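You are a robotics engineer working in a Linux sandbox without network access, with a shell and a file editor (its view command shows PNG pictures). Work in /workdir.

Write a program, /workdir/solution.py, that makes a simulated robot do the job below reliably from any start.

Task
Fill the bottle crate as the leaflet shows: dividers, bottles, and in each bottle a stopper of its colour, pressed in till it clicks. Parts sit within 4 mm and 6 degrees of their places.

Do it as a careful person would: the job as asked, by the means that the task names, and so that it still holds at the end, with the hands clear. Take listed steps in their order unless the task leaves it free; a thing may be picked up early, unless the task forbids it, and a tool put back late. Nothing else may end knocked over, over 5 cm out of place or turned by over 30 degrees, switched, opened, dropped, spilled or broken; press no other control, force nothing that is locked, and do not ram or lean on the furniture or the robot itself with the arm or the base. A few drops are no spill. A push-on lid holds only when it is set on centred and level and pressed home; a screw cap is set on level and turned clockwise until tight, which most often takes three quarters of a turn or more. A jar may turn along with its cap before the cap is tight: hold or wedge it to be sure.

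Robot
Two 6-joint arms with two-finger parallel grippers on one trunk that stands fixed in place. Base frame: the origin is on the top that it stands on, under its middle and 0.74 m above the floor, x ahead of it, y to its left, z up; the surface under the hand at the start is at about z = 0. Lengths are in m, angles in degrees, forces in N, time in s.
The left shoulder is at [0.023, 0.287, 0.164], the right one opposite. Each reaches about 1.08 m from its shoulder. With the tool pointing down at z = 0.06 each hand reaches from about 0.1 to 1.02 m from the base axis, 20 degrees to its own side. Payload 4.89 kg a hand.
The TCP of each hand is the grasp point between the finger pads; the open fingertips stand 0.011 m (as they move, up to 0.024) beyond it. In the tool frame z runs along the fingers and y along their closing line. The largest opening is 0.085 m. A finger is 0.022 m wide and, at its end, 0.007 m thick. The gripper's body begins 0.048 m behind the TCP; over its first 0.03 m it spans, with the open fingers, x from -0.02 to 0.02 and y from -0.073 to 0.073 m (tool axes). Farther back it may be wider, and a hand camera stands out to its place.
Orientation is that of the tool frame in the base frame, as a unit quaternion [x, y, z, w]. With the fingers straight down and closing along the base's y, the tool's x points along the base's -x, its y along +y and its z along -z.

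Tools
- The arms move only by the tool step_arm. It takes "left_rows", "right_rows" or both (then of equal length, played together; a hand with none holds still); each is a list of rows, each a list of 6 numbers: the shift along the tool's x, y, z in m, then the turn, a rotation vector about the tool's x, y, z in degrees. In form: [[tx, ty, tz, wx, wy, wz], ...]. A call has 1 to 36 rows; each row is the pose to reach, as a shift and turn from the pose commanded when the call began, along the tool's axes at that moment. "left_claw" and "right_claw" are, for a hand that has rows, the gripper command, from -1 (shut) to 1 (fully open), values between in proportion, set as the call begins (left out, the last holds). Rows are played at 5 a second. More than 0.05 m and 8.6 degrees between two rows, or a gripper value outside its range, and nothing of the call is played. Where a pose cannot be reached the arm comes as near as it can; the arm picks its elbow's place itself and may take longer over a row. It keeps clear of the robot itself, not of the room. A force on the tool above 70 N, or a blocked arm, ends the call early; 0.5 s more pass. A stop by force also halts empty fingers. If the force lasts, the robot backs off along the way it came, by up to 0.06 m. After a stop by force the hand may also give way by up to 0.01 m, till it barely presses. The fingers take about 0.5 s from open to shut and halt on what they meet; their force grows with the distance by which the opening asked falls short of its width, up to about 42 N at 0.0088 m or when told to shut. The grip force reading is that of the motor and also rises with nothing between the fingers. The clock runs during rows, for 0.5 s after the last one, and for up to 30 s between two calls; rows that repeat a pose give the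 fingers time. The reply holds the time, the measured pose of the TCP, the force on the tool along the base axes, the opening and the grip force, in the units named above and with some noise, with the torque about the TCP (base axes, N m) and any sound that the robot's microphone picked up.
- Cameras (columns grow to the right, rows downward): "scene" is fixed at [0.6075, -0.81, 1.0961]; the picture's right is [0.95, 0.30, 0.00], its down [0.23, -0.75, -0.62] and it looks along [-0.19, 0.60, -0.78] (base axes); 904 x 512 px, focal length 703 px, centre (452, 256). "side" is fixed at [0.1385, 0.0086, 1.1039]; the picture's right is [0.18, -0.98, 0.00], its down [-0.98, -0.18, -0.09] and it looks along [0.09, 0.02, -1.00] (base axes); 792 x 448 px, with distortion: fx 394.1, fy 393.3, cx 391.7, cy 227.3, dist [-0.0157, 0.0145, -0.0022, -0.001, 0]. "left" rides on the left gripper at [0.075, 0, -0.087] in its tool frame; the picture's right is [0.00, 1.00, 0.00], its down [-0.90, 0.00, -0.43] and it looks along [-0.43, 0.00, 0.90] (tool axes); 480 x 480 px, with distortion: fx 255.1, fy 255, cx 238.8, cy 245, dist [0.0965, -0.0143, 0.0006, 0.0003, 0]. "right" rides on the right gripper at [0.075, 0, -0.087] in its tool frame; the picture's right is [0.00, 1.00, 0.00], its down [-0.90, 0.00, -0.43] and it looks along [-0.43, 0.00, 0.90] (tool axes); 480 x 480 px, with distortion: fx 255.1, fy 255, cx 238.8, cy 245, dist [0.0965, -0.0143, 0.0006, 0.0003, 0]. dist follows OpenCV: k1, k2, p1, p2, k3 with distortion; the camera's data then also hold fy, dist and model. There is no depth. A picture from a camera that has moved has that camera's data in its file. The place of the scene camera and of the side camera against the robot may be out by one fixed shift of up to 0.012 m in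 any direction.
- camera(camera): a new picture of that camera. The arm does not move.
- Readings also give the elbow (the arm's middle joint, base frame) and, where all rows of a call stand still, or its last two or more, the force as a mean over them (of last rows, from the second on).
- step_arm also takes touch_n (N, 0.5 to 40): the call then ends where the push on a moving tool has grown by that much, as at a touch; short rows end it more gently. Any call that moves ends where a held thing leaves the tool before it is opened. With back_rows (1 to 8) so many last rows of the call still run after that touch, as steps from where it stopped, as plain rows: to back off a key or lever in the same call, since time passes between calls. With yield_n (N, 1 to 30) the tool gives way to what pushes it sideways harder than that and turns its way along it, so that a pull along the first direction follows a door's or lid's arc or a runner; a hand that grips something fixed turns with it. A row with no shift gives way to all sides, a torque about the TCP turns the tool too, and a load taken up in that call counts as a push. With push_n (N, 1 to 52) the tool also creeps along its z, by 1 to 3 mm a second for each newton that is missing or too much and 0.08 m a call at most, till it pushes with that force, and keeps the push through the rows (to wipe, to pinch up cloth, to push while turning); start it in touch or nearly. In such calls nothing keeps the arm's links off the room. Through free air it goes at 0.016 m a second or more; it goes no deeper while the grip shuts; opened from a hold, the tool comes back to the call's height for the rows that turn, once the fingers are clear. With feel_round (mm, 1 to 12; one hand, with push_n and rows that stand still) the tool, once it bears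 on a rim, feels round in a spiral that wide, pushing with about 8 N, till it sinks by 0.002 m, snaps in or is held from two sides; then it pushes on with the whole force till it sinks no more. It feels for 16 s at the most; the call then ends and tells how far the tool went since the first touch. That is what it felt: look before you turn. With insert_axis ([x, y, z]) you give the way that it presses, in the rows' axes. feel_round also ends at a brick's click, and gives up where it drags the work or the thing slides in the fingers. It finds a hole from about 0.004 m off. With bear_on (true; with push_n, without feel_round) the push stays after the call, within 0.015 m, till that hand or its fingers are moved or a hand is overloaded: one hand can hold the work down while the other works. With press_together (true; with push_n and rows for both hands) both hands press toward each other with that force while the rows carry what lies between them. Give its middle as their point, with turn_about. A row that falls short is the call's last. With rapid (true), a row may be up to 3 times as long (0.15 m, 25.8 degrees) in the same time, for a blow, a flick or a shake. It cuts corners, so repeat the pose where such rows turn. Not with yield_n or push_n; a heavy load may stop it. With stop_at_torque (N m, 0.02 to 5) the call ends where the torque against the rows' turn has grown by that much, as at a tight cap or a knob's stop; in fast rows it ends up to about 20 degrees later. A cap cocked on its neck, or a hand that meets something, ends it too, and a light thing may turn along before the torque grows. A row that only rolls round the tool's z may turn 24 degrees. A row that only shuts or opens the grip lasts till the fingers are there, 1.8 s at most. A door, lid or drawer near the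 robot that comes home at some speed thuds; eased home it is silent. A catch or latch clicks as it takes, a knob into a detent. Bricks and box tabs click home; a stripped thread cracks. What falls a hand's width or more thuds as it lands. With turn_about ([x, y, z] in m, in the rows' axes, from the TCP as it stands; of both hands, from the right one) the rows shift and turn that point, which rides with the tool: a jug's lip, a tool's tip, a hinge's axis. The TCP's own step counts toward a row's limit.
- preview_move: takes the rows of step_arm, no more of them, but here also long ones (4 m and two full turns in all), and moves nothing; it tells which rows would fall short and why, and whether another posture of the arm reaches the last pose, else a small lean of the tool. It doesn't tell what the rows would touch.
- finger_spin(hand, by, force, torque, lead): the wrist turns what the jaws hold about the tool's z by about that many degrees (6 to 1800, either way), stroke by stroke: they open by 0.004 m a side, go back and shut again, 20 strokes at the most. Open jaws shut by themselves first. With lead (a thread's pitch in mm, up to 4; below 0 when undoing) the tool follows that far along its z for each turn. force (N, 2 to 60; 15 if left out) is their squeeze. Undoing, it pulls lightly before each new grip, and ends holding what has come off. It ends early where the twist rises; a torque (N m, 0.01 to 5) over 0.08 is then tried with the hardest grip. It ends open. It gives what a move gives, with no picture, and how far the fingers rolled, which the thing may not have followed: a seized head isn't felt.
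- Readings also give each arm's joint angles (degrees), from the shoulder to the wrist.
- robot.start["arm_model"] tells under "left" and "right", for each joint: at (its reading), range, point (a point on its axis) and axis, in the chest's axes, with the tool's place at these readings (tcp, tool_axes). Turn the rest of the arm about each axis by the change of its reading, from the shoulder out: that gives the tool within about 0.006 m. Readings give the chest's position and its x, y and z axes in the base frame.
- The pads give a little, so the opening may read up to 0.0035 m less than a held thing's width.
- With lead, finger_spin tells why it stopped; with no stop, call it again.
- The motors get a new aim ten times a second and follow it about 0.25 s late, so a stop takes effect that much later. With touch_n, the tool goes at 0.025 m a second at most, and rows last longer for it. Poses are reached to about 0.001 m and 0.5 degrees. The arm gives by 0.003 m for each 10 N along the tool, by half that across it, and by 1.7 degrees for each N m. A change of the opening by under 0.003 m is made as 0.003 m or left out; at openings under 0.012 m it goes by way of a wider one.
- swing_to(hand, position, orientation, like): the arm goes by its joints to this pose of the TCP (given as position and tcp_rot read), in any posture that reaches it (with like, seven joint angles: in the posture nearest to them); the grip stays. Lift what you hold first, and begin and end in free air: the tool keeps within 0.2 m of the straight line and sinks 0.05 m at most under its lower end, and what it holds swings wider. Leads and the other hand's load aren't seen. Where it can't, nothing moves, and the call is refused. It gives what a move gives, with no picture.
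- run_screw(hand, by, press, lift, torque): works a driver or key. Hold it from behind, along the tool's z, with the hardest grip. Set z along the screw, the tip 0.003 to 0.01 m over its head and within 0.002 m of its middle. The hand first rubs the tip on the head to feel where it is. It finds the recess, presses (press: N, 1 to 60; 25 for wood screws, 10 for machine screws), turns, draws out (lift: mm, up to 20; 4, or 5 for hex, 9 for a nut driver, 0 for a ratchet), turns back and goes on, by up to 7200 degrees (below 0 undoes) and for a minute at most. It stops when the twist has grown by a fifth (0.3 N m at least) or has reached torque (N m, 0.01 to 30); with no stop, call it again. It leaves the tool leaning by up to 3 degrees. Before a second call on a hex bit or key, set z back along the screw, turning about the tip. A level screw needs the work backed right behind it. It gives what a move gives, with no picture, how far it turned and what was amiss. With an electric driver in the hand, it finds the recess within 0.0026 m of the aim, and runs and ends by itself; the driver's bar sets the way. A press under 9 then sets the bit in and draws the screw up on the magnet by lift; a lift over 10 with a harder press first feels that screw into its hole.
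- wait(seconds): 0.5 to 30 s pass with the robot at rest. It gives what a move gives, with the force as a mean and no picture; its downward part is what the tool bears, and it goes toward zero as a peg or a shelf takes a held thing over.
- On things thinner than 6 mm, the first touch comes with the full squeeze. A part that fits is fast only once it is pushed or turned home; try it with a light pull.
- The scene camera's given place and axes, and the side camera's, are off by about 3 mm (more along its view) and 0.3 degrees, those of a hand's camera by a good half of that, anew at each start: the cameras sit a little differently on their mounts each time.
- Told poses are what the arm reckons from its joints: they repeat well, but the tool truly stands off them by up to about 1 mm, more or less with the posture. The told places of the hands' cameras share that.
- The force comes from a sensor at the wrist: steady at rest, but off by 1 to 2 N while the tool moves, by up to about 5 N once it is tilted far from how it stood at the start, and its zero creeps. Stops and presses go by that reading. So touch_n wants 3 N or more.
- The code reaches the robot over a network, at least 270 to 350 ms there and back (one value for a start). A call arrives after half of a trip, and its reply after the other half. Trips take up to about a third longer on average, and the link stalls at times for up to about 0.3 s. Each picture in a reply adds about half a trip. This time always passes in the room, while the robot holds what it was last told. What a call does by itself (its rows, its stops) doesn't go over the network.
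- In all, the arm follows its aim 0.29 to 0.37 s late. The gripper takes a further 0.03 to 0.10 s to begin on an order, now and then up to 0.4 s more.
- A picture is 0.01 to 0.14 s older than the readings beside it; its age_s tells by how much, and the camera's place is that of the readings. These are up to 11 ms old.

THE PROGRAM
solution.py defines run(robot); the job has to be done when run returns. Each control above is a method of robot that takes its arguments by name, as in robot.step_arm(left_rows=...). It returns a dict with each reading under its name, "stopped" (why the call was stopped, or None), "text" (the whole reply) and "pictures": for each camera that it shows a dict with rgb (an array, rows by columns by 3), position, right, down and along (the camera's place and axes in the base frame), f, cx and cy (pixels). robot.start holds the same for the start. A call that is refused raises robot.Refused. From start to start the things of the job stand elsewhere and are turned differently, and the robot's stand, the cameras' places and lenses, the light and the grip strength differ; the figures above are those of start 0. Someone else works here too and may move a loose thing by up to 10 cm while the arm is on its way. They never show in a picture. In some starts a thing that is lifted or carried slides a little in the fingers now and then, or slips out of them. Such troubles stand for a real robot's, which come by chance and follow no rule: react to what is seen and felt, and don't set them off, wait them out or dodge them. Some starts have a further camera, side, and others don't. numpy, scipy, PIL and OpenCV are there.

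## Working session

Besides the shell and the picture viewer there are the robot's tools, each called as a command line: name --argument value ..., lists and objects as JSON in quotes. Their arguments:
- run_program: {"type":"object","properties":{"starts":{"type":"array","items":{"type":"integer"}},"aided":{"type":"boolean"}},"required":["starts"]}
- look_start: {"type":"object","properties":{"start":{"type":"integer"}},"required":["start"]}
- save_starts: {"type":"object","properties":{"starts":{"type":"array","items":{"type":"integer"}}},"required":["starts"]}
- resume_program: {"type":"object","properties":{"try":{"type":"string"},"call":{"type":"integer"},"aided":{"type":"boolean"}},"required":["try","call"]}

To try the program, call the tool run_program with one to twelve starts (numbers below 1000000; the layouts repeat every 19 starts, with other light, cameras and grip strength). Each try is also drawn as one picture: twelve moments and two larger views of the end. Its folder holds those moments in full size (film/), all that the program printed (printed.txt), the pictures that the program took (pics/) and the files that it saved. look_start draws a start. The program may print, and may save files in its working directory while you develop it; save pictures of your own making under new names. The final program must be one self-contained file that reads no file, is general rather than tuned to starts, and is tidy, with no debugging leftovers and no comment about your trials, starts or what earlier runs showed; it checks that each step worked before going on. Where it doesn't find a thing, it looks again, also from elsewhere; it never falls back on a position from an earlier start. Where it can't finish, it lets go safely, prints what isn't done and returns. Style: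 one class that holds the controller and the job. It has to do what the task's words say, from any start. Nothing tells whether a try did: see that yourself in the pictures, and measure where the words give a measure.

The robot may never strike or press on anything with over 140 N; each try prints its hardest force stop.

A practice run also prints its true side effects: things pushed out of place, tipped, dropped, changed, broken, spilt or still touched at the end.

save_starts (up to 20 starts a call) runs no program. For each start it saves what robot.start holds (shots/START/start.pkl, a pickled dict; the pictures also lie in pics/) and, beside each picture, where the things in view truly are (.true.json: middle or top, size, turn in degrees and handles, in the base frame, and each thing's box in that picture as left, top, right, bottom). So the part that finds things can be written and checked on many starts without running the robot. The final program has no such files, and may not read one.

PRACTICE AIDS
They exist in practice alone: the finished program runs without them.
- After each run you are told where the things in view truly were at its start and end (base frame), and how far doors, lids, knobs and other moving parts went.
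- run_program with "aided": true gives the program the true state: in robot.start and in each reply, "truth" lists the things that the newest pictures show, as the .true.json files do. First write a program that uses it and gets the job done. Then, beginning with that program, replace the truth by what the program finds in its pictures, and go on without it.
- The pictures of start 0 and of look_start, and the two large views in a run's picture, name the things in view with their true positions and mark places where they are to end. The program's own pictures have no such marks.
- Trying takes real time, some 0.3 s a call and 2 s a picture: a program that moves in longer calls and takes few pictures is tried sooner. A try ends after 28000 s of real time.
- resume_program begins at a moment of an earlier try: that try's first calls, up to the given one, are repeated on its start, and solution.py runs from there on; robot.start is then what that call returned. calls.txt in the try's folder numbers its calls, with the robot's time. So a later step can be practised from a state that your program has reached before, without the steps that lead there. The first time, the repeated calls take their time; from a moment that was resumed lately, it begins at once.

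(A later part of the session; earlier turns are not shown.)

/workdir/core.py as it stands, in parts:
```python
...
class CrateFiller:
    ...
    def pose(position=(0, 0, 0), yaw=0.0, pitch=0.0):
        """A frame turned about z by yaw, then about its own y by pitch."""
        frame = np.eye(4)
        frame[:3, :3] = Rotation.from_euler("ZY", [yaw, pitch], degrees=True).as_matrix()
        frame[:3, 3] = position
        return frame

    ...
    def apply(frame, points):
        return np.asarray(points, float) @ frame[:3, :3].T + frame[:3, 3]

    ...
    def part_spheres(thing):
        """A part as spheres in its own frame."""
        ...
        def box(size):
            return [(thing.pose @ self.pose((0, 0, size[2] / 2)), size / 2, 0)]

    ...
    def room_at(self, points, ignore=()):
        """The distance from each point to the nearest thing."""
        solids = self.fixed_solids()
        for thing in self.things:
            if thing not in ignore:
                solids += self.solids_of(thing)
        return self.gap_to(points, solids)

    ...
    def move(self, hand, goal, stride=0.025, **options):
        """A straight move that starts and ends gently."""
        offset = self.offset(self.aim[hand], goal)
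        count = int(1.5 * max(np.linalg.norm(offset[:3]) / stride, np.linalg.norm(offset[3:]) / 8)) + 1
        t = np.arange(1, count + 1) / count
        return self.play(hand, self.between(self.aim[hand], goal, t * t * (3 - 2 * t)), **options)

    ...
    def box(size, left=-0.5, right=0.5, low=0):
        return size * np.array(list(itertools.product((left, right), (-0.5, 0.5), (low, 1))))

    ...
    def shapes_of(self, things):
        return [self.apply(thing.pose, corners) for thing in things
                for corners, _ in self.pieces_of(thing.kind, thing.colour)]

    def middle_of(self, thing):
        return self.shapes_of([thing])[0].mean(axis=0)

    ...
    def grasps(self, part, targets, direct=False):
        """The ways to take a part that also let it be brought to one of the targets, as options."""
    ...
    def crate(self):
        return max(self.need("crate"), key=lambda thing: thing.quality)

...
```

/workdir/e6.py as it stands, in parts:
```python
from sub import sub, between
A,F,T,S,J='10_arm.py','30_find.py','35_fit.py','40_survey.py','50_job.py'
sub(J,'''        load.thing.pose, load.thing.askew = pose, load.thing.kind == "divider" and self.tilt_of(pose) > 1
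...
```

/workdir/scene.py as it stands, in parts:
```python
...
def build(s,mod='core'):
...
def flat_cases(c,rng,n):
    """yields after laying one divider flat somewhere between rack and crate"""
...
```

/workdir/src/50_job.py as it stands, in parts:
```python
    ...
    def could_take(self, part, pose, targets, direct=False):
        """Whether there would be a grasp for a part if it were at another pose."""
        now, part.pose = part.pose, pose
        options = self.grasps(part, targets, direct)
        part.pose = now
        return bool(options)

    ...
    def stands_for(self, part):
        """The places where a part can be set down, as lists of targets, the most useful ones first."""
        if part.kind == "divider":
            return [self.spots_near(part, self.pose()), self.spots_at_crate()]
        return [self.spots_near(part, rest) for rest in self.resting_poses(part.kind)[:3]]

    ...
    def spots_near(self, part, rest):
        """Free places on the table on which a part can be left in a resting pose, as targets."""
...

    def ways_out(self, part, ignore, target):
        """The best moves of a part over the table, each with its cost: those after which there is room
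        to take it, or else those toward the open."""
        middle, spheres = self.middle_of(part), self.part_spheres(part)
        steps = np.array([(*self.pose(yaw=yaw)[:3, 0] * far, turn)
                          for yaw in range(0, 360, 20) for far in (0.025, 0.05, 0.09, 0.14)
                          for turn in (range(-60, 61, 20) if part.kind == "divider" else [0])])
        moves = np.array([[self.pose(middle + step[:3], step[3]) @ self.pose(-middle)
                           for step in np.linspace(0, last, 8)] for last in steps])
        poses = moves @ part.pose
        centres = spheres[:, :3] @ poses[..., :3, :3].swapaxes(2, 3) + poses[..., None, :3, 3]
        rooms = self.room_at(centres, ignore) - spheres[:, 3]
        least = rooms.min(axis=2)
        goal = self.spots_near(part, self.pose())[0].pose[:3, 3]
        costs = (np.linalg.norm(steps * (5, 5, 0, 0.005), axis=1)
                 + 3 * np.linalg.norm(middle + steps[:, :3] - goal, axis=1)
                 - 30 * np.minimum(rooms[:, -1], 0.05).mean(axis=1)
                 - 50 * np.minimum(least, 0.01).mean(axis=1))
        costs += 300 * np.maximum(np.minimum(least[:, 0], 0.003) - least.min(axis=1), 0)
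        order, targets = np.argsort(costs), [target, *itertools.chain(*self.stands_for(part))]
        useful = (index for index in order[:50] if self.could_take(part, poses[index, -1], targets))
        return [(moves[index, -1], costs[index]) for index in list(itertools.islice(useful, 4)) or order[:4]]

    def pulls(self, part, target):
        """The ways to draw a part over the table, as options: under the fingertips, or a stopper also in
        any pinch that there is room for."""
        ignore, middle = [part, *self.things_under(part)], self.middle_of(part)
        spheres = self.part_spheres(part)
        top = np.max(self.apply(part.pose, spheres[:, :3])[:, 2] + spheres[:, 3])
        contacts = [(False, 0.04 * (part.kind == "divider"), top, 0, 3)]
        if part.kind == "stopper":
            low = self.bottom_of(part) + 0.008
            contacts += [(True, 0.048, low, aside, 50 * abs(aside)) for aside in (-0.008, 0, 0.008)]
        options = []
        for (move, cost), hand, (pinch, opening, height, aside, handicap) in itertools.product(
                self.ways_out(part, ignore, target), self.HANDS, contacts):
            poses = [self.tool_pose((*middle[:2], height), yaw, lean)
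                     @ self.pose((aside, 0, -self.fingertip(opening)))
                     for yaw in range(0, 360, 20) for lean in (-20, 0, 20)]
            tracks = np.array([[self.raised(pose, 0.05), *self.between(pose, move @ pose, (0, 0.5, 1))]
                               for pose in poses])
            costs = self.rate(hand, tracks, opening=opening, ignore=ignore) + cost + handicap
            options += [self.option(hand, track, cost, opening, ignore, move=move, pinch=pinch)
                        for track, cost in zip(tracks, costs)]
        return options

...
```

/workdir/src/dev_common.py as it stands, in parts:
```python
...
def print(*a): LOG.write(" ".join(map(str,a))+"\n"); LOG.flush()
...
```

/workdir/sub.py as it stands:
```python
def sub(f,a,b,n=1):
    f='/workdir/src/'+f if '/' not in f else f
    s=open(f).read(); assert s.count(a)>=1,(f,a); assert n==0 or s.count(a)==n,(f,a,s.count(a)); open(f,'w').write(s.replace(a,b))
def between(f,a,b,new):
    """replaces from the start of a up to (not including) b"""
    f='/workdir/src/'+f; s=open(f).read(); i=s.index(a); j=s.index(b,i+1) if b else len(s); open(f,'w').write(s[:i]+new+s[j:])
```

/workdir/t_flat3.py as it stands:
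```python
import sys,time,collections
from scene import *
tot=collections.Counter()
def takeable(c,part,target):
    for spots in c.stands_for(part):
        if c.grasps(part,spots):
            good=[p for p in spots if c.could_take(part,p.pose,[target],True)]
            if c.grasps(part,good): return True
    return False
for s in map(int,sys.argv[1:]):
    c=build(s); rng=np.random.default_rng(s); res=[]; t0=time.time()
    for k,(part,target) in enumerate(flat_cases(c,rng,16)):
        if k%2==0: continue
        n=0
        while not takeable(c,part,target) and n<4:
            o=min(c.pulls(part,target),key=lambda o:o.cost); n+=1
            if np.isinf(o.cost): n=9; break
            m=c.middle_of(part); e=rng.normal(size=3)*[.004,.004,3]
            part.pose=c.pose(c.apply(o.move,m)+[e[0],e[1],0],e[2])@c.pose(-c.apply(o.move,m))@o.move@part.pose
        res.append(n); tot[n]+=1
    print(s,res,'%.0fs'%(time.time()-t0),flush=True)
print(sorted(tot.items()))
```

run_program --starts '[58,62,64,66]' --aided true

```text
start 58: the program ran to its end; ended at 249 s after 103 calls; force stops 0; side effects: none; picture: runs/041_start58/film.png
truly, at the start (base frame, m): slotted divider middle [0.523, -0.112, 0.044], turned -5.0 degrees; slotted divider middle [0.519, -0.168, 0.044], turned -5.0 degrees; cream liqueur bottle middle [0.208, -0.076, 0.075], turned -72.0 degrees; cream liqueur bottle middle [0.235, 0.33, 0.075], turned 3.0 degrees; red liqueur bottle middle [0.419, 0.319, 0.075], turned 69.0 degrees; red liqueur bottle middle [0.178, 0.382, 0.075], turned 176.0 degrees; green liqueur bottle middle [0.324, 0.29, 0.075], turned -178.0 degrees; green liqueur bottle middle [0.217, 0.147, 0.075], turned 85.0 degrees; cream stopper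 middle [0.385, -0.059, 0.015], turned -160.0 degrees; cream stopper middle [0.52, -0.259, 0.015], turned -161.0 degrees; red stopper middle [0.213, 0.021, 0.015], turned 131.0 degrees; red stopper middle [0.609, -0.033, 0.015], turned -74.0 degrees; green stopper middle [0.099, -0.113, 0.015], turned -15.0 degrees; green stopper middle [0.486, 0.109, 0.015], turned 135.0 degrees; leaflet middle [0.636, 0.218, 0.133], turned -85.0 degrees; divider rack middle [0.521, -0.14, 0.013], turned -5.0 degrees
truly, at the end (base frame, m): slotted divider middle [0.523, -0.112, 0.044], turned -5.0 degrees; slotted divider middle [0.735, -0.329, 0.003], turned -47.0 degrees; cream liqueur bottle middle [0.208, -0.076, 0.075], turned -72.0 degrees; cream liqueur bottle middle [0.235, 0.33, 0.075], turned 3.0 degrees; red liqueur bottle middle [0.419, 0.319, 0.075], turned 69.0 degrees; red liqueur bottle middle [0.178, 0.382, 0.075], turned 176.0 degrees; green liqueur bottle middle [0.324, 0.29, 0.075], turned -178.0 degrees; green liqueur bottle middle [0.217, 0.147, 0.075], turned 85.0 degrees; cream stopper middle [0.385, -0.059, 0.015], turned -160.0 degrees; cream stopper middle [0.52, -0.259, 0.015], turned -161.0 degrees; red stopper middle [0.213, 0.021, 0.015], turned 131.0 degrees; red stopper middle [0.609, -0.033, 0.015], turned -74.0 degrees; green stopper middle [0.099, -0.113, 0.015], turned -15.0 degrees; green stopper middle [0.486, 0.109, 0.015], turned 135.0 degrees; divider rack middle [0.521, -0.14, 0.013], turned -5.0 degrees; leaflet middle [0.636, 0.218, 0.133], turned -85.0 degrees

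start 62: the program ran to its end; ended at 210 s after 86 calls; force stops 0; side effects: none; picture: runs/041_start62/film.png
truly, at the start (base frame, m): slotted divider middle [0.486, -0.009, 0.044], turned -11.0 degrees; slotted divider middle [0.476, -0.064, 0.044], turned -11.0 degrees; cream liqueur bottle middle [0.364, 0.39, 0.075], turned 64.0 degrees; cream liqueur bottle middle [0.354, 0.579, 0.075], turned 93.0 degrees; red liqueur bottle middle [0.505, 0.426, 0.075], turned 169.0 degrees; red liqueur bottle middle [0.207, 0.612, 0.075], turned 30.0 degrees; green liqueur bottle middle [0.327, 0.483, 0.075], turned 71.0 degrees; green liqueur bottle middle [0.446, 0.547, 0.075], turned 138.0 degrees; cream stopper middle [0.196, -0.125, 0.015], turned -36.0 degrees; cream stopper middle [0.144, 0.158, 0.015], turned 93.0 degrees; red stopper middle [0.483, -0.167, 0.015], turned -87.0 degrees; red stopper middle [0.236, 0.202, 0.015], turned -153.0 degrees; green stopper middle [0.484, 0.121, 0.015], turned 5.0 degrees; green stopper middle [0.35, 0.041, 0.015], turned 24.0 degrees; bottle crate middle [0.36, 0.19, 0.035], turned -90.0 degrees; divider rack middle [0.481, -0.036, 0.013], turned -11.0 degrees
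truly, at the end (base frame, m): slotted divider middle [0.486, -0.009, 0.044], turned -11.0 degrees; slotted divider middle [0.657, -0.007, 0.003], turned -4.0 degrees; cream liqueur bottle middle [0.364, 0.39, 0.075], turned 64.0 degrees; cream liqueur bottle middle [0.354, 0.579, 0.075], turned 93.0 degrees; red liqueur bottle middle [0.505, 0.426, 0.075], turned 169.0 degrees; red liqueur bottle middle [0.207, 0.612, 0.075], turned 30.0 degrees; green liqueur bottle middle [0.327, 0.483, 0.075], turned 71.0 degrees; green liqueur bottle middle [0.446, 0.547, 0.075], turned 138.0 degrees; cream stopper middle [0.196, -0.125, 0.015], turned -36.0 degrees; cream stopper middle [0.144, 0.158, 0.015], turned 93.0 degrees; red stopper middle [0.483, -0.167, 0.015], turned -87.0 degrees; red stopper middle [0.236, 0.202, 0.015], turned -153.0 degrees; green stopper middle [0.484, 0.121, 0.015], turned 5.0 degrees; green stopper middle [0.35, 0.041, 0.015], turned 24.0 degrees; divider rack middle [0.481, -0.036, 0.013], turned -11.0 degrees; leaflet middle [0.649, 0.309, 0.133], turned -90.0 degrees

start 64: the program ran to its end; ended at 194 s after 79 calls; force stops 0; side effects: none; picture: runs/041_start64/film.png
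truly, at the start (base frame, m): slotted divider middle [0.487, -0.328, 0.044], turned -17.0 degrees; slotted divider middle [0.47, -0.382, 0.044], turned -17.0 degrees; cream liqueur bottle middle [0.378, 0.211, 0.075], turned -17.0 degrees; cream liqueur bottle middle [0.098, 0.083, 0.075], turned 113.0 degrees; red liqueur bottle middle [0.185, 0.053, 0.075], turned -30.0 degrees; red liqueur bottle middle [0.412, 0.052, 0.075], turned -105.0 degrees; green liqueur bottle middle [0.495, 0.024, 0.075], turned -174.0 degrees; green liqueur bottle middle [0.263, 0.26, 0.075], turned 98.0 degrees; cream stopper middle [0.459, -0.457, 0.015], turned -138.0 degrees; cream stopper middle [0.485, -0.201, 0.015], turned 116.0 degrees; red stopper middle [0.336, -0.25, 0.015], turned 125.0 degrees; red stopper middle [0.447, -0.257, 0.015], turned 34.0 degrees; green stopper middle [0.155, -0.138, 0.015], turned -14.0 degrees; green stopper middle [0.265, -0.256, 0.015], turned 58.0 degrees; leaflet middle [0.661, 0.035, 0.133], turned -94.0 degrees; bottle crate middle [0.36, -0.11, 0.035], turned -90.0 degrees
truly, at the end (base frame, m): slotted divider middle [0.487, -0.328, 0.044], turned -17.0 degrees; slotted divider middle [0.735, -0.41, 0.003], turned -48.0 degrees; cream liqueur bottle middle [0.378, 0.211, 0.075], turned -17.0 degrees; cream liqueur bottle middle [0.098, 0.083, 0.075], turned 113.0 degrees; red liqueur bottle middle [0.185, 0.053, 0.075], turned -30.0 degrees; red liqueur bottle middle [0.412, 0.052, 0.075], turned -105.0 degrees; green liqueur bottle middle [0.495, 0.024, 0.075], turned -174.0 degrees; green liqueur bottle middle [0.263, 0.26, 0.075], turned 98.0 degrees; cream stopper middle [0.459, -0.457, 0.015], turned -138.0 degrees;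 cream stopper middle [0.485, -0.201, 0.015], turned 116.0 degrees; red stopper middle [0.336, -0.25, 0.015], turned 125.0 degrees; red stopper middle [0.447, -0.257, 0.015], turned 34.0 degrees; green stopper middle [0.155, -0.138, 0.015], turned -14.0 degrees; green stopper middle [0.265, -0.256, 0.015], turned 58.0 degrees; divider rack middle [0.478, -0.355, 0.013], turned -17.0 degrees; leaflet middle [0.661, 0.035, 0.133], turned -94.0 degrees

start 66: the program ran to its end; ended at 268 s after 104 calls; force stops 0; side effects: none; picture: runs/041_start66/film.png
truly, at the start (base frame, m): slotted divider middle [0.563, -0.183, 0.044], turned 29.0 degrees; slotted divider middle [0.59, -0.232, 0.044], turned 29.0 degrees; cream liqueur bottle middle [0.162, -0.15, 0.075], turned -94.0 degrees; cream liqueur bottle middle [0.459, 0.362, 0.075], turned -156.0 degrees; red liqueur bottle middle [0.267, 0.269, 0.075], turned -49.0 degrees; red liqueur bottle middle [0.434, 0.247, 0.075], turned -76.0 degrees; green liqueur bottle middle [0.424, 0.17, 0.075], turned -179.0 degrees; green liqueur bottle middle [0.191, -0.043, 0.075], turned 130.0 degrees; cream stopper middle [0.404, -0.161, 0.015], turned 113.0 degrees; cream stopper middle [0.282, -0.16, 0.015], turned -46.0 degrees; red stopper middle [0.489, -0.329, 0.015], turned -101.0 degrees; red stopper middle [0.112, -0.309, 0.015], turned 157.0 degrees; green stopper middle [0.552, -0.106, 0.015], turned 106.0 degrees; green stopper middle [0.198, -0.218, 0.015], turned -14.0 degrees; leaflet middle [0.631, 0.19, 0.133], turned -86.0 degrees; divider rack middle [0.576, -0.207, 0.013], turned 29.0 degrees
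truly, at the end (base frame, m): slotted divider middle [0.603, -0.442, 0.003], turned -70.0 degrees; slotted divider middle [0.59, -0.232, 0.044], turned 29.0 degrees; cream liqueur bottle middle [0.162, -0.15, 0.075], turned -94.0 degrees; cream liqueur bottle middle [0.459, 0.362, 0.075], turned -156.0 degrees; red liqueur bottle middle [0.267, 0.269, 0.075], turned -49.0 degrees; red liqueur bottle middle [0.434, 0.247, 0.075], turned -76.0 degrees; green liqueur bottle middle [0.424, 0.17, 0.075], turned -179.0 degrees; green liqueur bottle middle [0.191, -0.043, 0.075], turned 130.0 degrees; cream stopper middle [0.404, -0.161, 0.015], turned 113.0 degrees; cream stopper middle [0.282, -0.16, 0.015], turned -46.0 degrees; red stopper middle [0.489, -0.329, 0.015], turned -101.0 degrees; red stopper middle [0.112, -0.309, 0.015], turned 157.0 degrees; green stopper middle [0.552, -0.106, 0.015], turned 106.0 degrees; green stopper middle [0.198, -0.218, 0.015], turned -14.0 degrees; divider rack middle [0.576, -0.207, 0.013], turned 29.0 degrees; stopper block middle [0.314, -0.285, 0.01], turned -90.0 degrees
```

```bash
cd /workdir && grep -hE "PULL|OOPS|Error|push_n|measure divider" runs/041_start*/log.txt | cut -c1-200
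```

```text
  measure divider#54 True share 0.92 moved [-1.3, -0.1, 0.0] err [0.4, -0.9, -0.0] tilt 0.0/0 dyaw -0.1
  measure divider#372 True share 0.94 moved [-0.5, -1.1, -0.3] err [0.9, -0.8, 0.0] tilt 90.0/90 dyaw -44.7
    #66 t134.0 r n36 {'push_n': 6} [0.6534, -0.3983, 0.0282] e [0.2, -0.3, 0.8, 0.0, 0.0, 0.0] F [-2.0, -0.4, 5.0] T [0.08, -0.01, 0.01] w 0.0409 head pan, tilt: [13.5, 64.3]
  measure divider#372 True share 0.94 moved [0.0, 0.1, 0.0] err [0.9, -0.7, 0.0] tilt 90.0/90 dyaw -44.7
PULL far 0.06 turn 0 lean 0 kept True miss [0.0, 0.0, 0.0] turned 0 [([0.663, -0.388, 0.003], -45.0)]
    #72 t154.1 r n36 {'push_n': 6} [0.6821, -0.4003, 0.0286] e [0.7, -0.1, 0.3, -0.2, -0.3, -0.4] F [-2.4, 0.1, 5.5] T [0.14, -0.14, 0.08] w 0.0401 head pan, tilt: [13.5, 64.3]
  measure divider#372 True share 0.95 moved [-4.5, 3.9, 0.0] err [0.9, -1.5, 0.0] tilt 90.0/90 dyaw -45.2
PULL far 0.03 turn -20 lean 0 kept True miss [-1.0, -2.0, 0.0] turned -12 [([0.694, -0.392, 0.003], -56.0)]
    #78 t176.5 r n36 {'push_n': 6} [0.7073, -0.3872, 0.0291] e [0.4, 0.4, -0.1, 0.3, -0.0, 0.0] F [-1.7, -0.4, 4.2] T [0.03, -0.04, -0.04] w 0.0401 head pan, tilt: [13.5, 64.3]
  measure divider#372 False share 0.22 moved [0.0, 0.0, 0.0] err [11.1, 14.0, 0.0] tilt 90.0/90 dyaw -11.2
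PULL far 0.03 turn 40 lean 0 kept False miss [0.0, 0.0, 0.0] turned 40 [([0.701, -0.386, 0.003], -50.0)]
  measure divider#546 True share 0.89 moved [-0.2, 0.1, -0.1] err [1.3, -0.7, 0.0] tilt 90.0/90 dyaw -45.2
    #94 t225.6 r n36 {'push_n': 6} [0.7134, -0.3517, 0.0314] e [0.5, -1.1, -0.3, -0.0, -0.0, -0.0] F [-0.9, -2.0, 3.5] T [0.05, 0.05, 0.05] w 0.0401 head pan, tilt: [13.5, 64.3]
  measure divider#546 True share 0.88 moved [0.2, -1.0, 0.0] err [1.5, -0.6, 0.0] tilt 90.0/90 dyaw -45.3
PULL far 0.06 turn 0 lean 20 kept True miss [0.0, -1.0, 0.0] turned -0 [([0.731, -0.335, 0.003], -50.0)]
    #100 t246.8 r n36 {'push_n': 6} [0.7304, -0.3249, 0.0313] e [0.0, 0.1, -0.0, 0.5, 0.5, 0.0] F [-1.9, -1.9, 5.6] T [-0.12, 0.11, -0.03] w 0.0401 head pan, tilt: [13.5, 64.3]
  measure divider#546 False share 0.20 moved [0.0, 0.0, 0.0] err [3.0, 24.9, 0.0] tilt 90.0/90 dyaw -8.3
PULL far 0.03 turn 40 lean 20 kept False miss [0.0, 0.0, 0.0] turned 40 [([0.735, -0.329, 0.003], -47.0)]
  measure divider#241 True share 0.94 moved [5.8, -1.1, 0.0] err [1.0, -0.3, 0.0] tilt 0.0/0 dyaw 0.4
  measure divider#241 True share 0.91 moved [-0.4, 0.3, 0.0] err [0.6, -0.1, 0.0] tilt 0.0/0 dyaw 0.4
  measure divider#290 True share 0.97 moved [-0.5, -0.3, -0.0] err [1.0, 0.6, 0.0] tilt 90.0/90 dyaw -44.9
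  measure divider#290 True share 0.95 moved [1.3, 0.8, -11.6] err [1.1, 0.4, 0.0] tilt 90.0/90 dyaw -44.9
PULL far 0.06 turn 40 lean 0 kept True miss [-52.0, -63.0, 0.0] turned -180 [([0.637, -0.151, 0.003], 1.0)]
    #65 t145.0 r n36 {'push_n': 6} [0.6645, -0.1521, 0.0292] e [0.1, -0.5, -0.0, -0.0, 0.2, 0.2] F [-1.2, -0.7, 4.1] T [-0.01, 0.03, 0.05] w 0.0405 
  measure divider#290 True share 0.96 moved [0.6, -1.0, -8.7] err [0.2, -0.5, 0.0] tilt 90.0/90 dyaw -45.0
PULL far 0.03 turn -60 lean 0 kept True miss [-13.0, 22.0, 0.0] turned 177 [([0.651, -0.145, 0.003], -2.0)]
    #71 t165.5 r n36 {'push_n': 6} [0.7012, -0.0437, 0.0287] e [-0.0, -0.7, 0.4, 0.2, 0.0, 0.1] F [-1.3, -2.9, 6.6] T [-0.15, 0.01, -0.01] w 0.0409 
  measure divider#290 True share 0.96 moved [-0.8, -3.0, 0.0] err [1.3, -0.1, 0.0] tilt 90.0/90 dyaw -44.8
PULL far 0.1 turn 20 lean 0 kept True miss [-0.0, -3.0, 0.0] turned 19 [([0.705, -0.061, 0.003], 17.0)]
    #77 t186.0 r n36 {'push_n': 6} [0.717, -0.0199, 0.0292] e [-0.3, -0.5, 0.1, 0.3, -0.3, 0.2] F [-2.0, -2.2, 5.4] T [-0.12, -0.04, -0.06] w 0.0401 
  measure divider#290 True share 0.96 moved [0.1, -0.8, 0.0] err [1.1, 0.6, 0.0] tilt 90.0/90 dyaw -45.0
PULL far 0.03 turn 40 lean 0 kept True miss [9.0, -2.0, 0.0] turned 5 [([0.73, -0.037, 0.003], 22.0)]
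    #83 t207.0 r n36 {'push_n': 6} [0.67, 0.0114, 0.0295] e [-3.6, 1.9, 1.7, 0.1, -0.4, -0.1] F [4.5, -1.9, 10.2] T [-0.12, 0.21, 0.13] w 0.0405 
  measure divider#290 False share 0.16 moved [0.0, 0.0, 0.0] err [6.3, 2.8, 0.0] tilt 90.0/90 dyaw -79.0
PULL far 0.06 turn -60 lean 20 kept False miss [0.0, 0.0, 0.0] turned -60 [([0.657, -0.007, 0.003], -4.0)]
  measure divider#38 True share 0.88 moved [-2.4, 0.5, 0.0] err [-0.1, -0.4, -0.0] tilt 0.0/0 dyaw -0.5
  measure divider#277 True share 0.79 moved [-1.3, -1.5, -0.2] err [0.3, -0.9, 0.0] tilt 90.0/90 dyaw -44.5
    #51 t107.4 r n36 {'push_n': 6} [0.65, -0.4853, 0.0285] e [0.5, 0.2, -0.2, 0.2, 0.3, -0.1] F [-1.9, -2.1, 4.4] T [0.01, -0.13, -0.02] w 0.0405 
  measure divider#277 True share 0.78 moved [-2.0, -0.9, 0.0] err [1.1, 0.5, 0.0] tilt 90.0/90 dyaw -44.6
PULL far 0.06 turn 40 lean 0 kept True miss [-3.0, -1.0, 0.0] turned 39 [([0.691, -0.505, 0.003], -8.0)]
    #57 t128.5 r n36 {'push_n': 6} [0.7336, -0.4385, 0.0311] e [0.3, 0.7, -0.6, 0.1, 0.1, -0.5] F [-1.4, -1.4, 2.9] T [-0.03, -0.11, -0.03] w 0.0405 
  measure divider#277 False share 0.24 moved [0.0, 0.0, 0.0] err [17.4, 21.4, 0.0] tilt 90.0/90 dyaw -51.6
PULL far 0.1 turn -20 lean 20 kept False miss [0.0, 0.0, 0.0] turned -20 [([0.73, -0.441, 0.003], -21.0)]
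  measure divider#382 True share 0.87 moved [0.5, -0.0, -0.5] err [0.7, -0.0, 0.0] tilt 90.0/90 dyaw -45.2
    #70 t172.0 r n36 {'push_n': 6} [0.7482, -0.4034, 0.0306] e [-0.8, -0.7, 0.7, 0.2, -0.2, -0.1] F [-1.3, -2.5, 5.5] T [-0.17, 0.02, 0.01] w 0.0407 
  measure divider#382 True share 0.95 moved [0.6, -1.0, -5.9] err [0.6, -1.2, -1.4] tilt 89.3/90 dyaw 34.4
PULL far 0.06 turn -40 lean 20 kept True miss [-33.0, -32.0, -1.0] turned -16 [([0.731, -0.422, 0.003], -37.0)]
    #76 t191.3 r n36 {'push_n': 6} [0.7458, -0.3839, 0.0308] e [-0.4, -0.1, 0.5, 0.1, 0.1, 0.1] F [-1.6, -1.0, 3.9] T [-0.17, 0.02, -0.03] w 0.04 
  measure divider#382 True share 0.94 moved [0.6, -1.7, -8.0] err [0.7, -0.5, -1.9] tilt 89.1/90 dyaw 42.0
PULL far 0.06 turn 0 lean 20 kept True miss [-28.0, -37.0, -0.0] turned -11 [([0.735, -0.41, 0.003], -48.0)]
OOPS Traceback (most recent call last):
AttributeError: 'NoneType' object has no attribute 'move'
  measure divider#37 True share 0.92 moved [0.1, -0.2, 0.0] err [-1.2, -0.3, 0.0] tilt 0.0/0 dyaw -0.2
  measure divider#250 True share 0.95 moved [-0.4, -0.8, -0.3] err [-0.2, -0.4, 0.0] tilt 90.0/90 dyaw -44.7
  measure divider#250 False share -1.00 moved [0.0, 0.0, 0.0] notruth
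PULL far 0.1 turn -60 lean 0 kept False miss [0.0, 0.0, 0.0] turned -60 [([0.627, -0.405, 0.003], -4.0)]
  measure divider#339 True share 0.82 moved [0.0, -0.2, -0.4] err [0.5, -0.2, 0.0] tilt 90.0/90 dyaw -44.6
    #63 t147.2 r n36 {'push_n': 6} [0.6795, -0.3595, 0.0283] e [-0.0, -0.5, 0.1, 0.1, -0.2, -0.3] F [-2.6, -1.8, 7.0] T [0.11, 0.1, 0.06] w 0.0405 
  measure divider#339 False share -1.00 moved [0.0, 0.0, 0.0] err [21.1, 8.1, 0.0] tilt 90.0/90 dyaw -75.6
PULL far 0.06 turn -60 lean 0 kept False miss [0.0, 0.0, 0.0] turned -60 [([0.645, -0.375, 0.003], -33.0)]
  measure divider#433 True share 0.96 moved [-0.1, -0.7, -1.1] err [-0.4, -0.8, 0.0] tilt 90.0/90 dyaw -44.7
    #79 t193.5 r n36 {'push_n': 6} [0.6007, -0.3908, 0.0283] e [-0.7, -0.7, -0.0, 0.0, -0.2, -0.3] F [1.8, 1.0, 4.5] T [-0.06, 0.07, 0.04] w 0.0405 
  measure divider#433 False share 0.25 moved [0.0, 0.0, 0.0] err [-17.8, 4.2, 0.0] tilt 90.0/90 dyaw -80.7
PULL far 0.06 turn -60 lean 0 kept False miss [-0.0, 0.0, 0.0] turned -60 [([0.601, -0.396, 0.003], -57.0)]
  measure divider#540 True share 0.95 moved [0.1, -0.2, -0.9] err [-0.1, -0.6, 0.0] tilt 90.0/90 dyaw -44.7
    #95 t240.5 r n36 {'push_n': 6} [0.564, -0.4706, 0.0282] e [-1.1, 0.6, 0.2, -0.2, -0.0, -0.1] F [1.0, 1.6, 5.1] T [-0.03, -0.01, 0.03] w 0.0405 
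  measure divider#540 True share 0.89 moved [3.4, 2.7, -0.0] err [0.8, 0.1, 0.0] tilt 90.0/90 dyaw -45.4
PULL far 0.1 turn -40 lean 0 kept True miss [4.0, 9.0, -0.0] turned -33 [([0.55, -0.466, 0.003], -89.0)]
    #101 t265.0 r n36 {'push_n': 6} [0.6186, -0.4366, 0.0283] e [0.6, -0.1, 0.0, -0.1, 0.0, 0.2] F [-2.4, -1.8, 5.4] T [0.08, -0.04, 0.01] w 0.0405 
  measure divider#540 True share 0.94 moved [-1.5, -0.8, 0.0] err [-0.6, -0.3, 0.0] tilt 90.0/90 dyaw -44.6
PULL far 0.06 turn 20 lean 0 kept True miss [-1.0, -1.0, 0.0] turned 20 [([0.603, -0.442, 0.003], -70.0)]
```

```bash
cd /workdir && grep -B8 -m1 PULL runs/041_start62/log.txt | cut -c1-260;  grep -B8 -m1 PULL runs/041_start66/log.txt | cut -c1-260; grep -hE "touch_n': 3" runs/041_start*/log.txt | cut -c1-260 | sed 's/head pan.*64.3\]//'
```

```text
  measure divider#290 True share 0.97 moved [-0.5, -0.3, -0.0] err [1.0, 0.6, 0.0] tilt 90.0/90 dyaw -44.9
  drag divider [0.638, -0.134, 0.003] by [0.053, 0.031, 0.0] turn 40  cost 2.57
    #59 t124.5 r n31 {'touch_n': 3} [0.6363, -0.132, 0.0298] e [-0.2, 0.5, 0.1, -0.1, -0.1, -0.2] F [-0.2, -0.4, 0.9] T [0.04, -0.05, 0.02] w 0.0401 
    #60 t126.5 r n5 {'right_claw': 0.18} [0.6359, -0.132, 0.1001] e [0.1, 0.8, -0.2, -0.1, -0.1, -0.2] F [0.5, -0.5, 0.3] T [0.06, 0.06, 0.0] w 0.05 
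    #61 picture 15 right
      askew  divider#290 [0.636, -0.119] 1 err [1.2, 0.7, 19.6] tilt 75.6/90 dyaw -33.7
      askew  divider#291 [0.482, -0.008] 3 err [0.3, 1.0, 2.5] tilt 7.6/0 dyaw 1.0
  measure divider#290 True share 0.95 moved [1.3, 0.8, -11.6] err [1.1, 0.4, 0.0] tilt 90.0/90 dyaw -44.9
PULL far 0.06 turn 40 lean 0 kept True miss [-52.0, -63.0, 0.0] turned -180 [([0.637, -0.151, 0.003], 1.0)]
  measure divider#250 True share 0.95 moved [-0.4, -0.8, -0.3] err [-0.2, -0.4, 0.0] tilt 90.0/90 dyaw -44.7
  drag divider [0.628, -0.389, 0.003] by [-0.088, -0.049, 0.0] turn -60  cost 2.56
    #50 t105.8 r n31 {'touch_n': 3} [0.6272, -0.3872, 0.0296] e [0.1, 0.6, -0.7, 0.2, 0.3, -0.0] F [-0.3, 0.2, 0.7] T [-0.03, -0.06, 0.01] w 0.0405 
    #51 t107.9 r n5 {'right_claw': 0.18} [0.6275, -0.3867, 0.0993] e [-0.5, 0.6, -0.4, -0.0, -0.2, -0.0] F [-0.1, -0.1, -0.4] T [0.02, 0.01, 0.0] w 0.0504 
    #52 picture 13 right
      gone  divider#250 [0.496, -0.46] notruth
      new  divider#339 [0.625, -0.438] askew err [0.1, -0.9, 1.7] tilt 89.4/90 dyaw 62.8 
  measure divider#250 False share -1.00 moved [0.0, 0.0, 0.0] notruth
PULL far 0.1 turn -60 lean 0 kept False miss [0.0, 0.0, 0.0] turned -60 [([0.627, -0.405, 0.003], -4.0)]
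    #65 t125.9 r n31 {'touch_n': 3} [0.5937, -0.3982, 0.029] e [-0.5, 0.5, -11.0, 0.0, -0.3, -0.0] F [-0.8, -0.1, 2.0] T [0.06, -0.05, 0.02] w 0.0405  | stopped in row 28 (right) TOUCH's line, as far along as the tool got
    #71 t146.0 r n32 {'touch_n': 3} [0.6528, -0.4008, 0.0289] e [-0.6, -0.4, -11.9, 0.0, 0.5, -0.0] F [-1.3, 0.0, 2.7] T [0.04, -0.13, 0.0] w 0.0395  | stopped in row 28 (right) TOUCH's line, as far along as the tool got
    #77 t168.3 r n32 {'touch_n': 3} [0.6814, -0.4026, 0.029] e [-0.1, -0.3, -12.0, -0.1, 0.2, 0.1] F [-0.4, 0.0, 1.1] T [0.01, -0.03, 0.0] w 0.0401  | stopped in row 29 (right) TOUCH's line, as far along as the tool got
    #93 t217.4 r n31 {'touch_n': 3} [0.6831, -0.4025, 0.0313] e [-1.8, -0.3, -10.5, 0.2, 0.3, 0.1] F [0.6, -0.6, 0.8] T [0.03, 0.13, 0.06] w 0.0401  | stopped in row 29 (right) TOUCH's line, as far along as the tool got
    #99 t238.6 r n31 {'touch_n': 3} [0.7133, -0.3467, 0.0313] e [-6.0, -0.8, -14.5, -0.4, -0.3, -0.1] F [-0.2, 0.3, 0.5] T [-0.03, 0.0, 0.01] w 0.0401  | stopped in row 25 (right) TOUCH's line, as far along as the tool got
    #59 t124.5 r n31 {'touch_n': 3} [0.6363, -0.132, 0.0298] e [-0.2, 0.5, 0.1, -0.1, -0.1, -0.2] F [-0.2, -0.4, 0.9] T [0.04, -0.05, 0.02] w 0.0401 
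    #64 t136.8 r n32 {'touch_n': 3} [0.6387, -0.1663, 0.0292] e [-0.4, 0.0, -12.2, -0.1, -0.1, -0.2] F [-0.2, 0.0, 1.4] T [-0.04, -0.03, 0.02] w 0.0401 stopped in row 28 (right) TOUCH's line, as far along as the tool got
    #70 t157.3 r n32 {'touch_n': 3} [0.6512, -0.1294, 0.0291] e [0.6, -0.0, -12.1, 0.1, -0.0, 0.4] F [0.3, -0.5, 1.4] T [0.01, 0.01, 0.04] w 0.0405 stopped in row 28 (right) TOUCH's line, as far along as the tool got
    #76 t177.8 r n32 {'touch_n': 3} [0.7015, -0.0456, 0.0293] e [0.1, 0.2, -12.3, -0.0, 0.2, -0.1] F [0.1, -0.4, 1.4] T [0.0, -0.01, 0.03] w 0.0401 stopped in row 28 (right) TOUCH's line, as far along as the tool got
    #82 t198.8 r n32 {'touch_n': 3} [0.7191, -0.0268, 0.0298] e [-4.4, -0.1, -13.4, -0.2, -0.0, 0.1] F [0.4, -0.8, 2.1] T [0.04, 0.08, 0.07] w 0.0401 stopped in row 27 (right) TOUCH's line, as far along as the tool got
    #50 t99.2 r n31 {'touch_n': 3} [0.5983, -0.5148, 0.0283] e [-0.2, -0.0, -7.8, 0.1, 0.1, 0.3] F [0.1, 0.5, 0.4] T [-0.05, 0.04, 0.01] w 0.0405 stopped in row 30 (right) TOUCH's line, as far along as the tool got
    #56 t120.3 r n31 {'touch_n': 3} [0.6865, -0.5269, 0.0306] e [-5.2, -0.3, -14.0, -0.2, -0.1, -0.0] F [-0.8, 0.3, 1.6] T [0.0, -0.04, -0.01] w 0.0405 stopped in row 25 (right) TOUCH's line, as far along as the tool got
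    #69 t163.8 r n32 {'touch_n': 3} [0.7183, -0.4598, 0.031] e [-4.8, 1.0, -13.5, 0.0, 0.0, -0.1] F [-0.5, 0.2, 1.1] T [0.01, -0.04, 0.0] w 0.0405 stopped in row 27 (right) TOUCH's line, as far along as the tool got
    #75 t183.1 r n32 {'touch_n': 3} [0.7153, -0.4358, 0.0311] e [-6.4, 0.1, -14.7, 0.1, -0.1, -0.2] F [-0.2, 0.2, 1.2] T [0.01, -0.03, 0.01] w 0.0396 stopped in row 25 (right) TOUCH's line, as far along as the tool got
    #50 t105.8 r n31 {'touch_n': 3} [0.6272, -0.3872, 0.0296] e [0.1, 0.6, -0.7, 0.2, 0.3, -0.0] F [-0.3, 0.2, 0.7] T [-0.03, -0.06, 0.01] w 0.0405 
    #62 t139.0 r n31 {'touch_n': 3} [0.628, -0.3895, 0.0284] e [0.0, 0.1, -9.1, 0.0, 0.0, 0.2] F [-0.3, -0.3, 1.0] T [0.02, -0.04, 0.02] w 0.04 stopped in row 29 (right) TOUCH's line, as far along as the tool got
    #78 t185.3 r n32 {'touch_n': 3} [0.6516, -0.3601, 0.0283] e [0.0, 0.7, -2.4, -0.0, 0.1, -0.1] F [-0.5, 0.2, 0.9] T [-0.01, -0.03, 0.02] w 0.0405 stopped in row 32 (right) TOUCH's line, as far along as the tool got
    #94 t232.2 r n31 {'touch_n': 3} [0.612, -0.3854, 0.0284] e [0.6, 1.6, -5.5, -0.0, 0.0, -0.2] F [-0.4, 0.0, 0.6] T [-0.01, -0.05, 0.02] w 0.0405 stopped in row 30 (right) TOUCH's line, as far along as the tool got
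    #100 t256.8 r n30 {'touch_n': 3} [0.567, -0.4664, 0.0283] e [-0.2, -0.7, -11.3, 0.2, 0.1, -0.2] F [-0.8, 0.0, 1.0] T [0.0, -0.11, 0.02] w 0.0405 stopped in row 27 (right) TOUCH's line, as far along as the tool got
```

```bash
cd /workdir && export OMP_NUM_THREADS=1 && python3 - <<'E'
from sub import *
between('50_job.py','    def ways_out(self','    def pulls(self','''    def ways_out(self, part, ignore, target):
        """The best moves of a part over the table, each with its cost: those after which there is room
        to take it, or else those toward the open. A divider follows the fingers in a gentle turn."""
        middle, spheres = self.middle_of(part), self.part_spheres(part)
        steps = np.array([np.r_[self.pose(yaw=yaw)[:3, 0], bend] * far
                          for yaw in range(0, 360, 20) for far in (0.025, 0.05, 0.09, 0.14)
                          for bend in (range(-400, 401, 200) if part.kind == "divider" else [0])])
        moves = np.array([[self.pose(middle + step[:3], step[3]) @ self.pose(-middle)
                           for step in np.linspace(0, last, 8)] for last in steps])
        poses, (low, high) = moves @ part.pose, self.table_edges
        centres = spheres[:, :3] @ poses[..., :3, :3].swapaxes(2, 3) + poses[..., None, :3, 3]
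        inside = np.minimum(centres[..., :2] - low, high - centres[..., :2]).min(axis=-1) - 0.05
        rooms = np.minimum(self.room_at(centres, ignore), inside) - spheres[:, 3]
        least = rooms.min(axis=2)
        clashes = np.maximum(np.minimum(least[:, 0], 0.003) - least.min(axis=1), 0)
        goal = self.spots_near(part, self.pose())[0].pose[:3, 3]
        costs = (np.linalg.norm(steps * (5, 5, 0, 0.005), axis=1)
                 + 3 * np.linalg.norm(middle + steps[:, :3] - goal, axis=1) + 300 * clashes
                 - 30 * np.minimum(rooms[:, -1], 0.05).mean(axis=1)
                 - 50 * np.minimum(least, 0.01).mean(axis=1))
        order, targets = np.argsort(costs), [target, *itertools.chain(*self.stands_for(part))]
        useful = (index for index in order[:50]
                  if clashes[index] < 0.003 and self.could_take(part, poses[index, -1], targets))
        return [(moves[index, -1], costs[index]) for index in list(itertools.islice(useful, 4)) or order[:4]]

''')
E
./mk real; (python3 t_flat3.py $(seq 0 2 18) > /tmp/o1 &  python3 t_flat3.py $(seq 1 2 18) > /tmp/o2; wait; cat /tmp/o1 /tmp/o2)
```

```text
0 [0, 0, 0, 0, 0, 0, 0, 0] 15s
2 [0, 0, 1, 3, 1, 2, 0, 1] 50s
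4 [1, 1, 0, 0, 0, 0, 0, 0] 21s
6 [0, 0, 1, 0, 0, 0, 0, 1] 18s
8 [4, 0, 9, 1, 0, 0, 1, 0] 35s
10 [3, 0, 0, 0, 1, 1, 0, 0] 27s
12 [0, 0, 3, 0, 1, 0, 0, 0] 29s
14 [1, 0, 0, 0, 0, 9, 0, 0] 18s
16 [0, 2, 0, 0, 0, 1, 0, 0] 24s
18 [0, 0, 0, 4, 4, 0, 4, 0] 64s
[(0, 55), (1, 14), (2, 2), (3, 3), (4, 4), (9, 2)]
1 [1, 0, 0, 1, 0, 0, 0, 1] 19s
3 [0, 0, 9, 0, 0, 0, 0, 0] 16s
5 [0, 2, 0, 3, 1, 0, 0, 1] 41s
7 [0, 0, 0, 9, 1, 1, 0, 0] 19s
9 [0, 1, 0, 0, 0, 0, 1, 2] 30s
11 [0, 2, 0, 0, 0, 0, 0, 0] 23s
13 [0, 2, 1, 0, 0, 0, 0, 0] 19s
15 [0, 0, 0, 0, 0, 0, 0, 1] 15s
17 [4, 0, 0, 4, 0, 9, 1, 1] 70s
[(0, 49), (1, 13), (2, 4), (3, 1), (4, 2), (9, 3)]
```

```bash
cd /workdir && export OMP_NUM_THREADS=1 && cat > t_flat4.py <<'E'
import sys,time,collections,cv2
from scene import *
def takeable(c,part,target):
    for spots in c.stands_for(part):
        if c.grasps(part,spots):
            good=[p for p in spots if c.could_take(part,p.pose,[target],True)]
            if c.grasps(part,good): return True
    return False
def draw(c,part,trail,txt):
    im=np.full((420,480,3),255,np.uint8); cy=c.crate().pose[1,3]-.1
    px=lambda p:np.int32(np.c_[240-(p[:,1]-cy)*520,410-p[:,0]*520])
    for t in c.things:
        if t is part: continue
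        col={'bottle':(0,150,0),'stopper':(200,0,200),'leaflet':(150,150,150)}.get(t.kind,(0,120,200))
        cv2.polylines(im,[cv2.convexHull(px(c.shapes_of([t])[0]))],True,col,2)
    for f in c.foot.values(): cv2.circle(im,tuple(px(f[None])[0]),40,(0,0,0),1)
    for i,P in enumerate(trail):
        cv2.polylines(im,[cv2.convexHull(px(c.apply(P,c.box(c.DIVIDER))))],True,(0,0,255) if i==0 else (255,0,0),1); cv2.putText(im,str(i),tuple(px(c.apply(P,[(0,0,.032)]))[0]),0,.4,(0,0,0))
    cv2.putText(im,txt,(5,20),0,.6,(0,0,0)); return im
tot=collections.Counter()
for s in map(int,sys.argv[1:]):
    c=build(s); rng=np.random.default_rng(s); noise=np.random.default_rng(1); res=[]; t0=time.time()
    for k,(part,target) in enumerate(flat_cases(c,rng,16)):
        if k%2==0: continue
        n=0; trail=[part.pose]
        while not takeable(c,part,target):
            if n==5: n=8; break
            o=min(c.pulls(part,target),key=lambda o:o.cost); n+=1
            if np.isinf(o.cost): n=9; break
            m=c.middle_of(part); e=noise.normal(size=3)*[.003,.003,2]
            part.pose=c.pose(c.apply(o.move,m)+[e[0],e[1],0],e[2])@c.pose(-c.apply(o.move,m))@o.move@part.pose; trail.append(part.pose)
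        res.append(n); tot[n]+=1
        if n>5: cv2.imwrite(f'/tmp/fl_{s}_{k}.png',draw(c,part,trail,f'{s}/{k} {n}'))
    print(s,res,'%.0fs'%(time.time()-t0),flush=True)
print(sorted(tot.items()))
E
cat > flatall <<'E'
#!/bin/bash
cd /workdir; export OMP_NUM_THREADS=1; rm -f /tmp/fl_*.png
(python3 t_flat4.py $(seq 0 2 18) > /tmp/o1 &  python3 t_flat4.py $(seq 1 2 18) > /tmp/o2; wait; tail -qn1 /tmp/o1 /tmp/o2)
python3 -c "
import glob,cv2,numpy as np
I=[cv2.imread(f) for f in sorted(glob.glob('/tmp/fl_*.png'))][:12]; I+=[I[0]*0]*(-len(I)%4)
cv2.imwrite('/tmp/a.png',np.vstack([np.hstack(I[i:i+4]) for i in range(0,len(I),4)]))"
E
chmod +x flatall; ./flatall
```

```text
[(0, 48), (1, 22), (2, 3), (3, 1), (4, 1), (8, 3), (9, 2)]
[(0, 50), (1, 16), (2, 3), (4, 1), (9, 2)]
```

View /tmp/a.png

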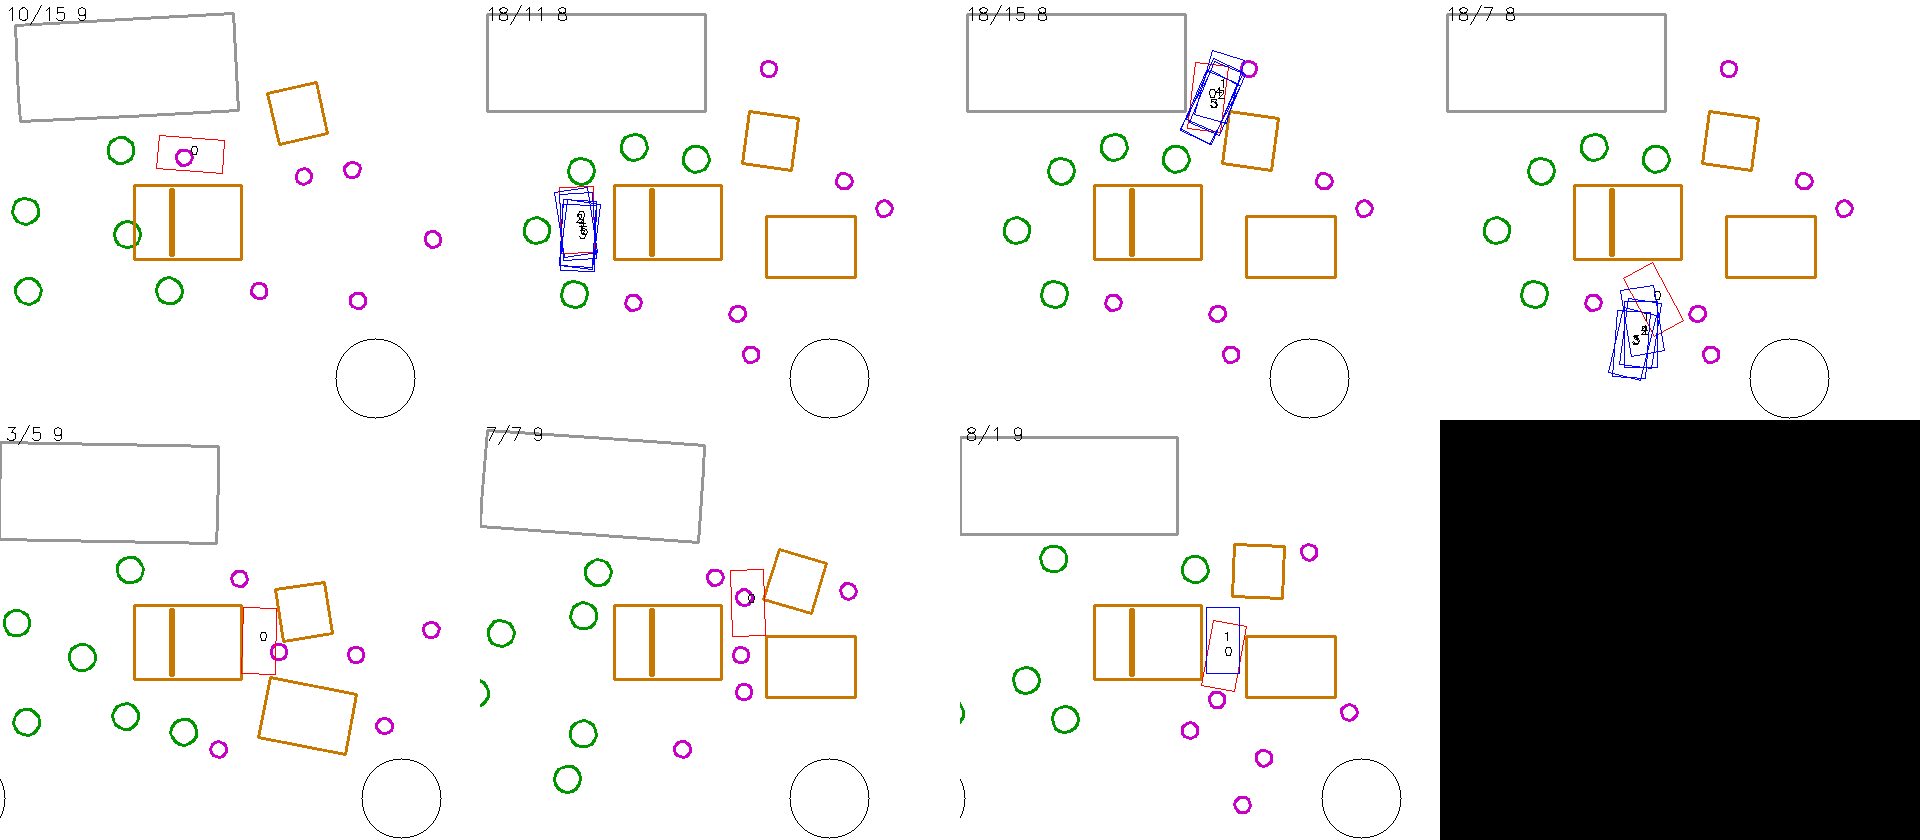

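```bash
cd /workdir && export OMP_NUM_THREADS=1 && python3 - <<'E'
from sub import *
sub('50_job.py','for yaw in range(0, 360, 20) for lean in (-20, 0, 20)]','for yaw in range(0, 360, 15) for lean in range(-30, 31, 15)]')
E
./mk real; ./flatall; ./mk real dropdiv; awk 'length>110' src/[0-9]*.py
```

```text
[(0, 48), (1, 22), (2, 2), (3, 1), (4, 1), (5, 1), (8, 3), (9, 2)]
[(0, 50), (1, 16), (2, 3), (4, 1), (9, 2)]
```

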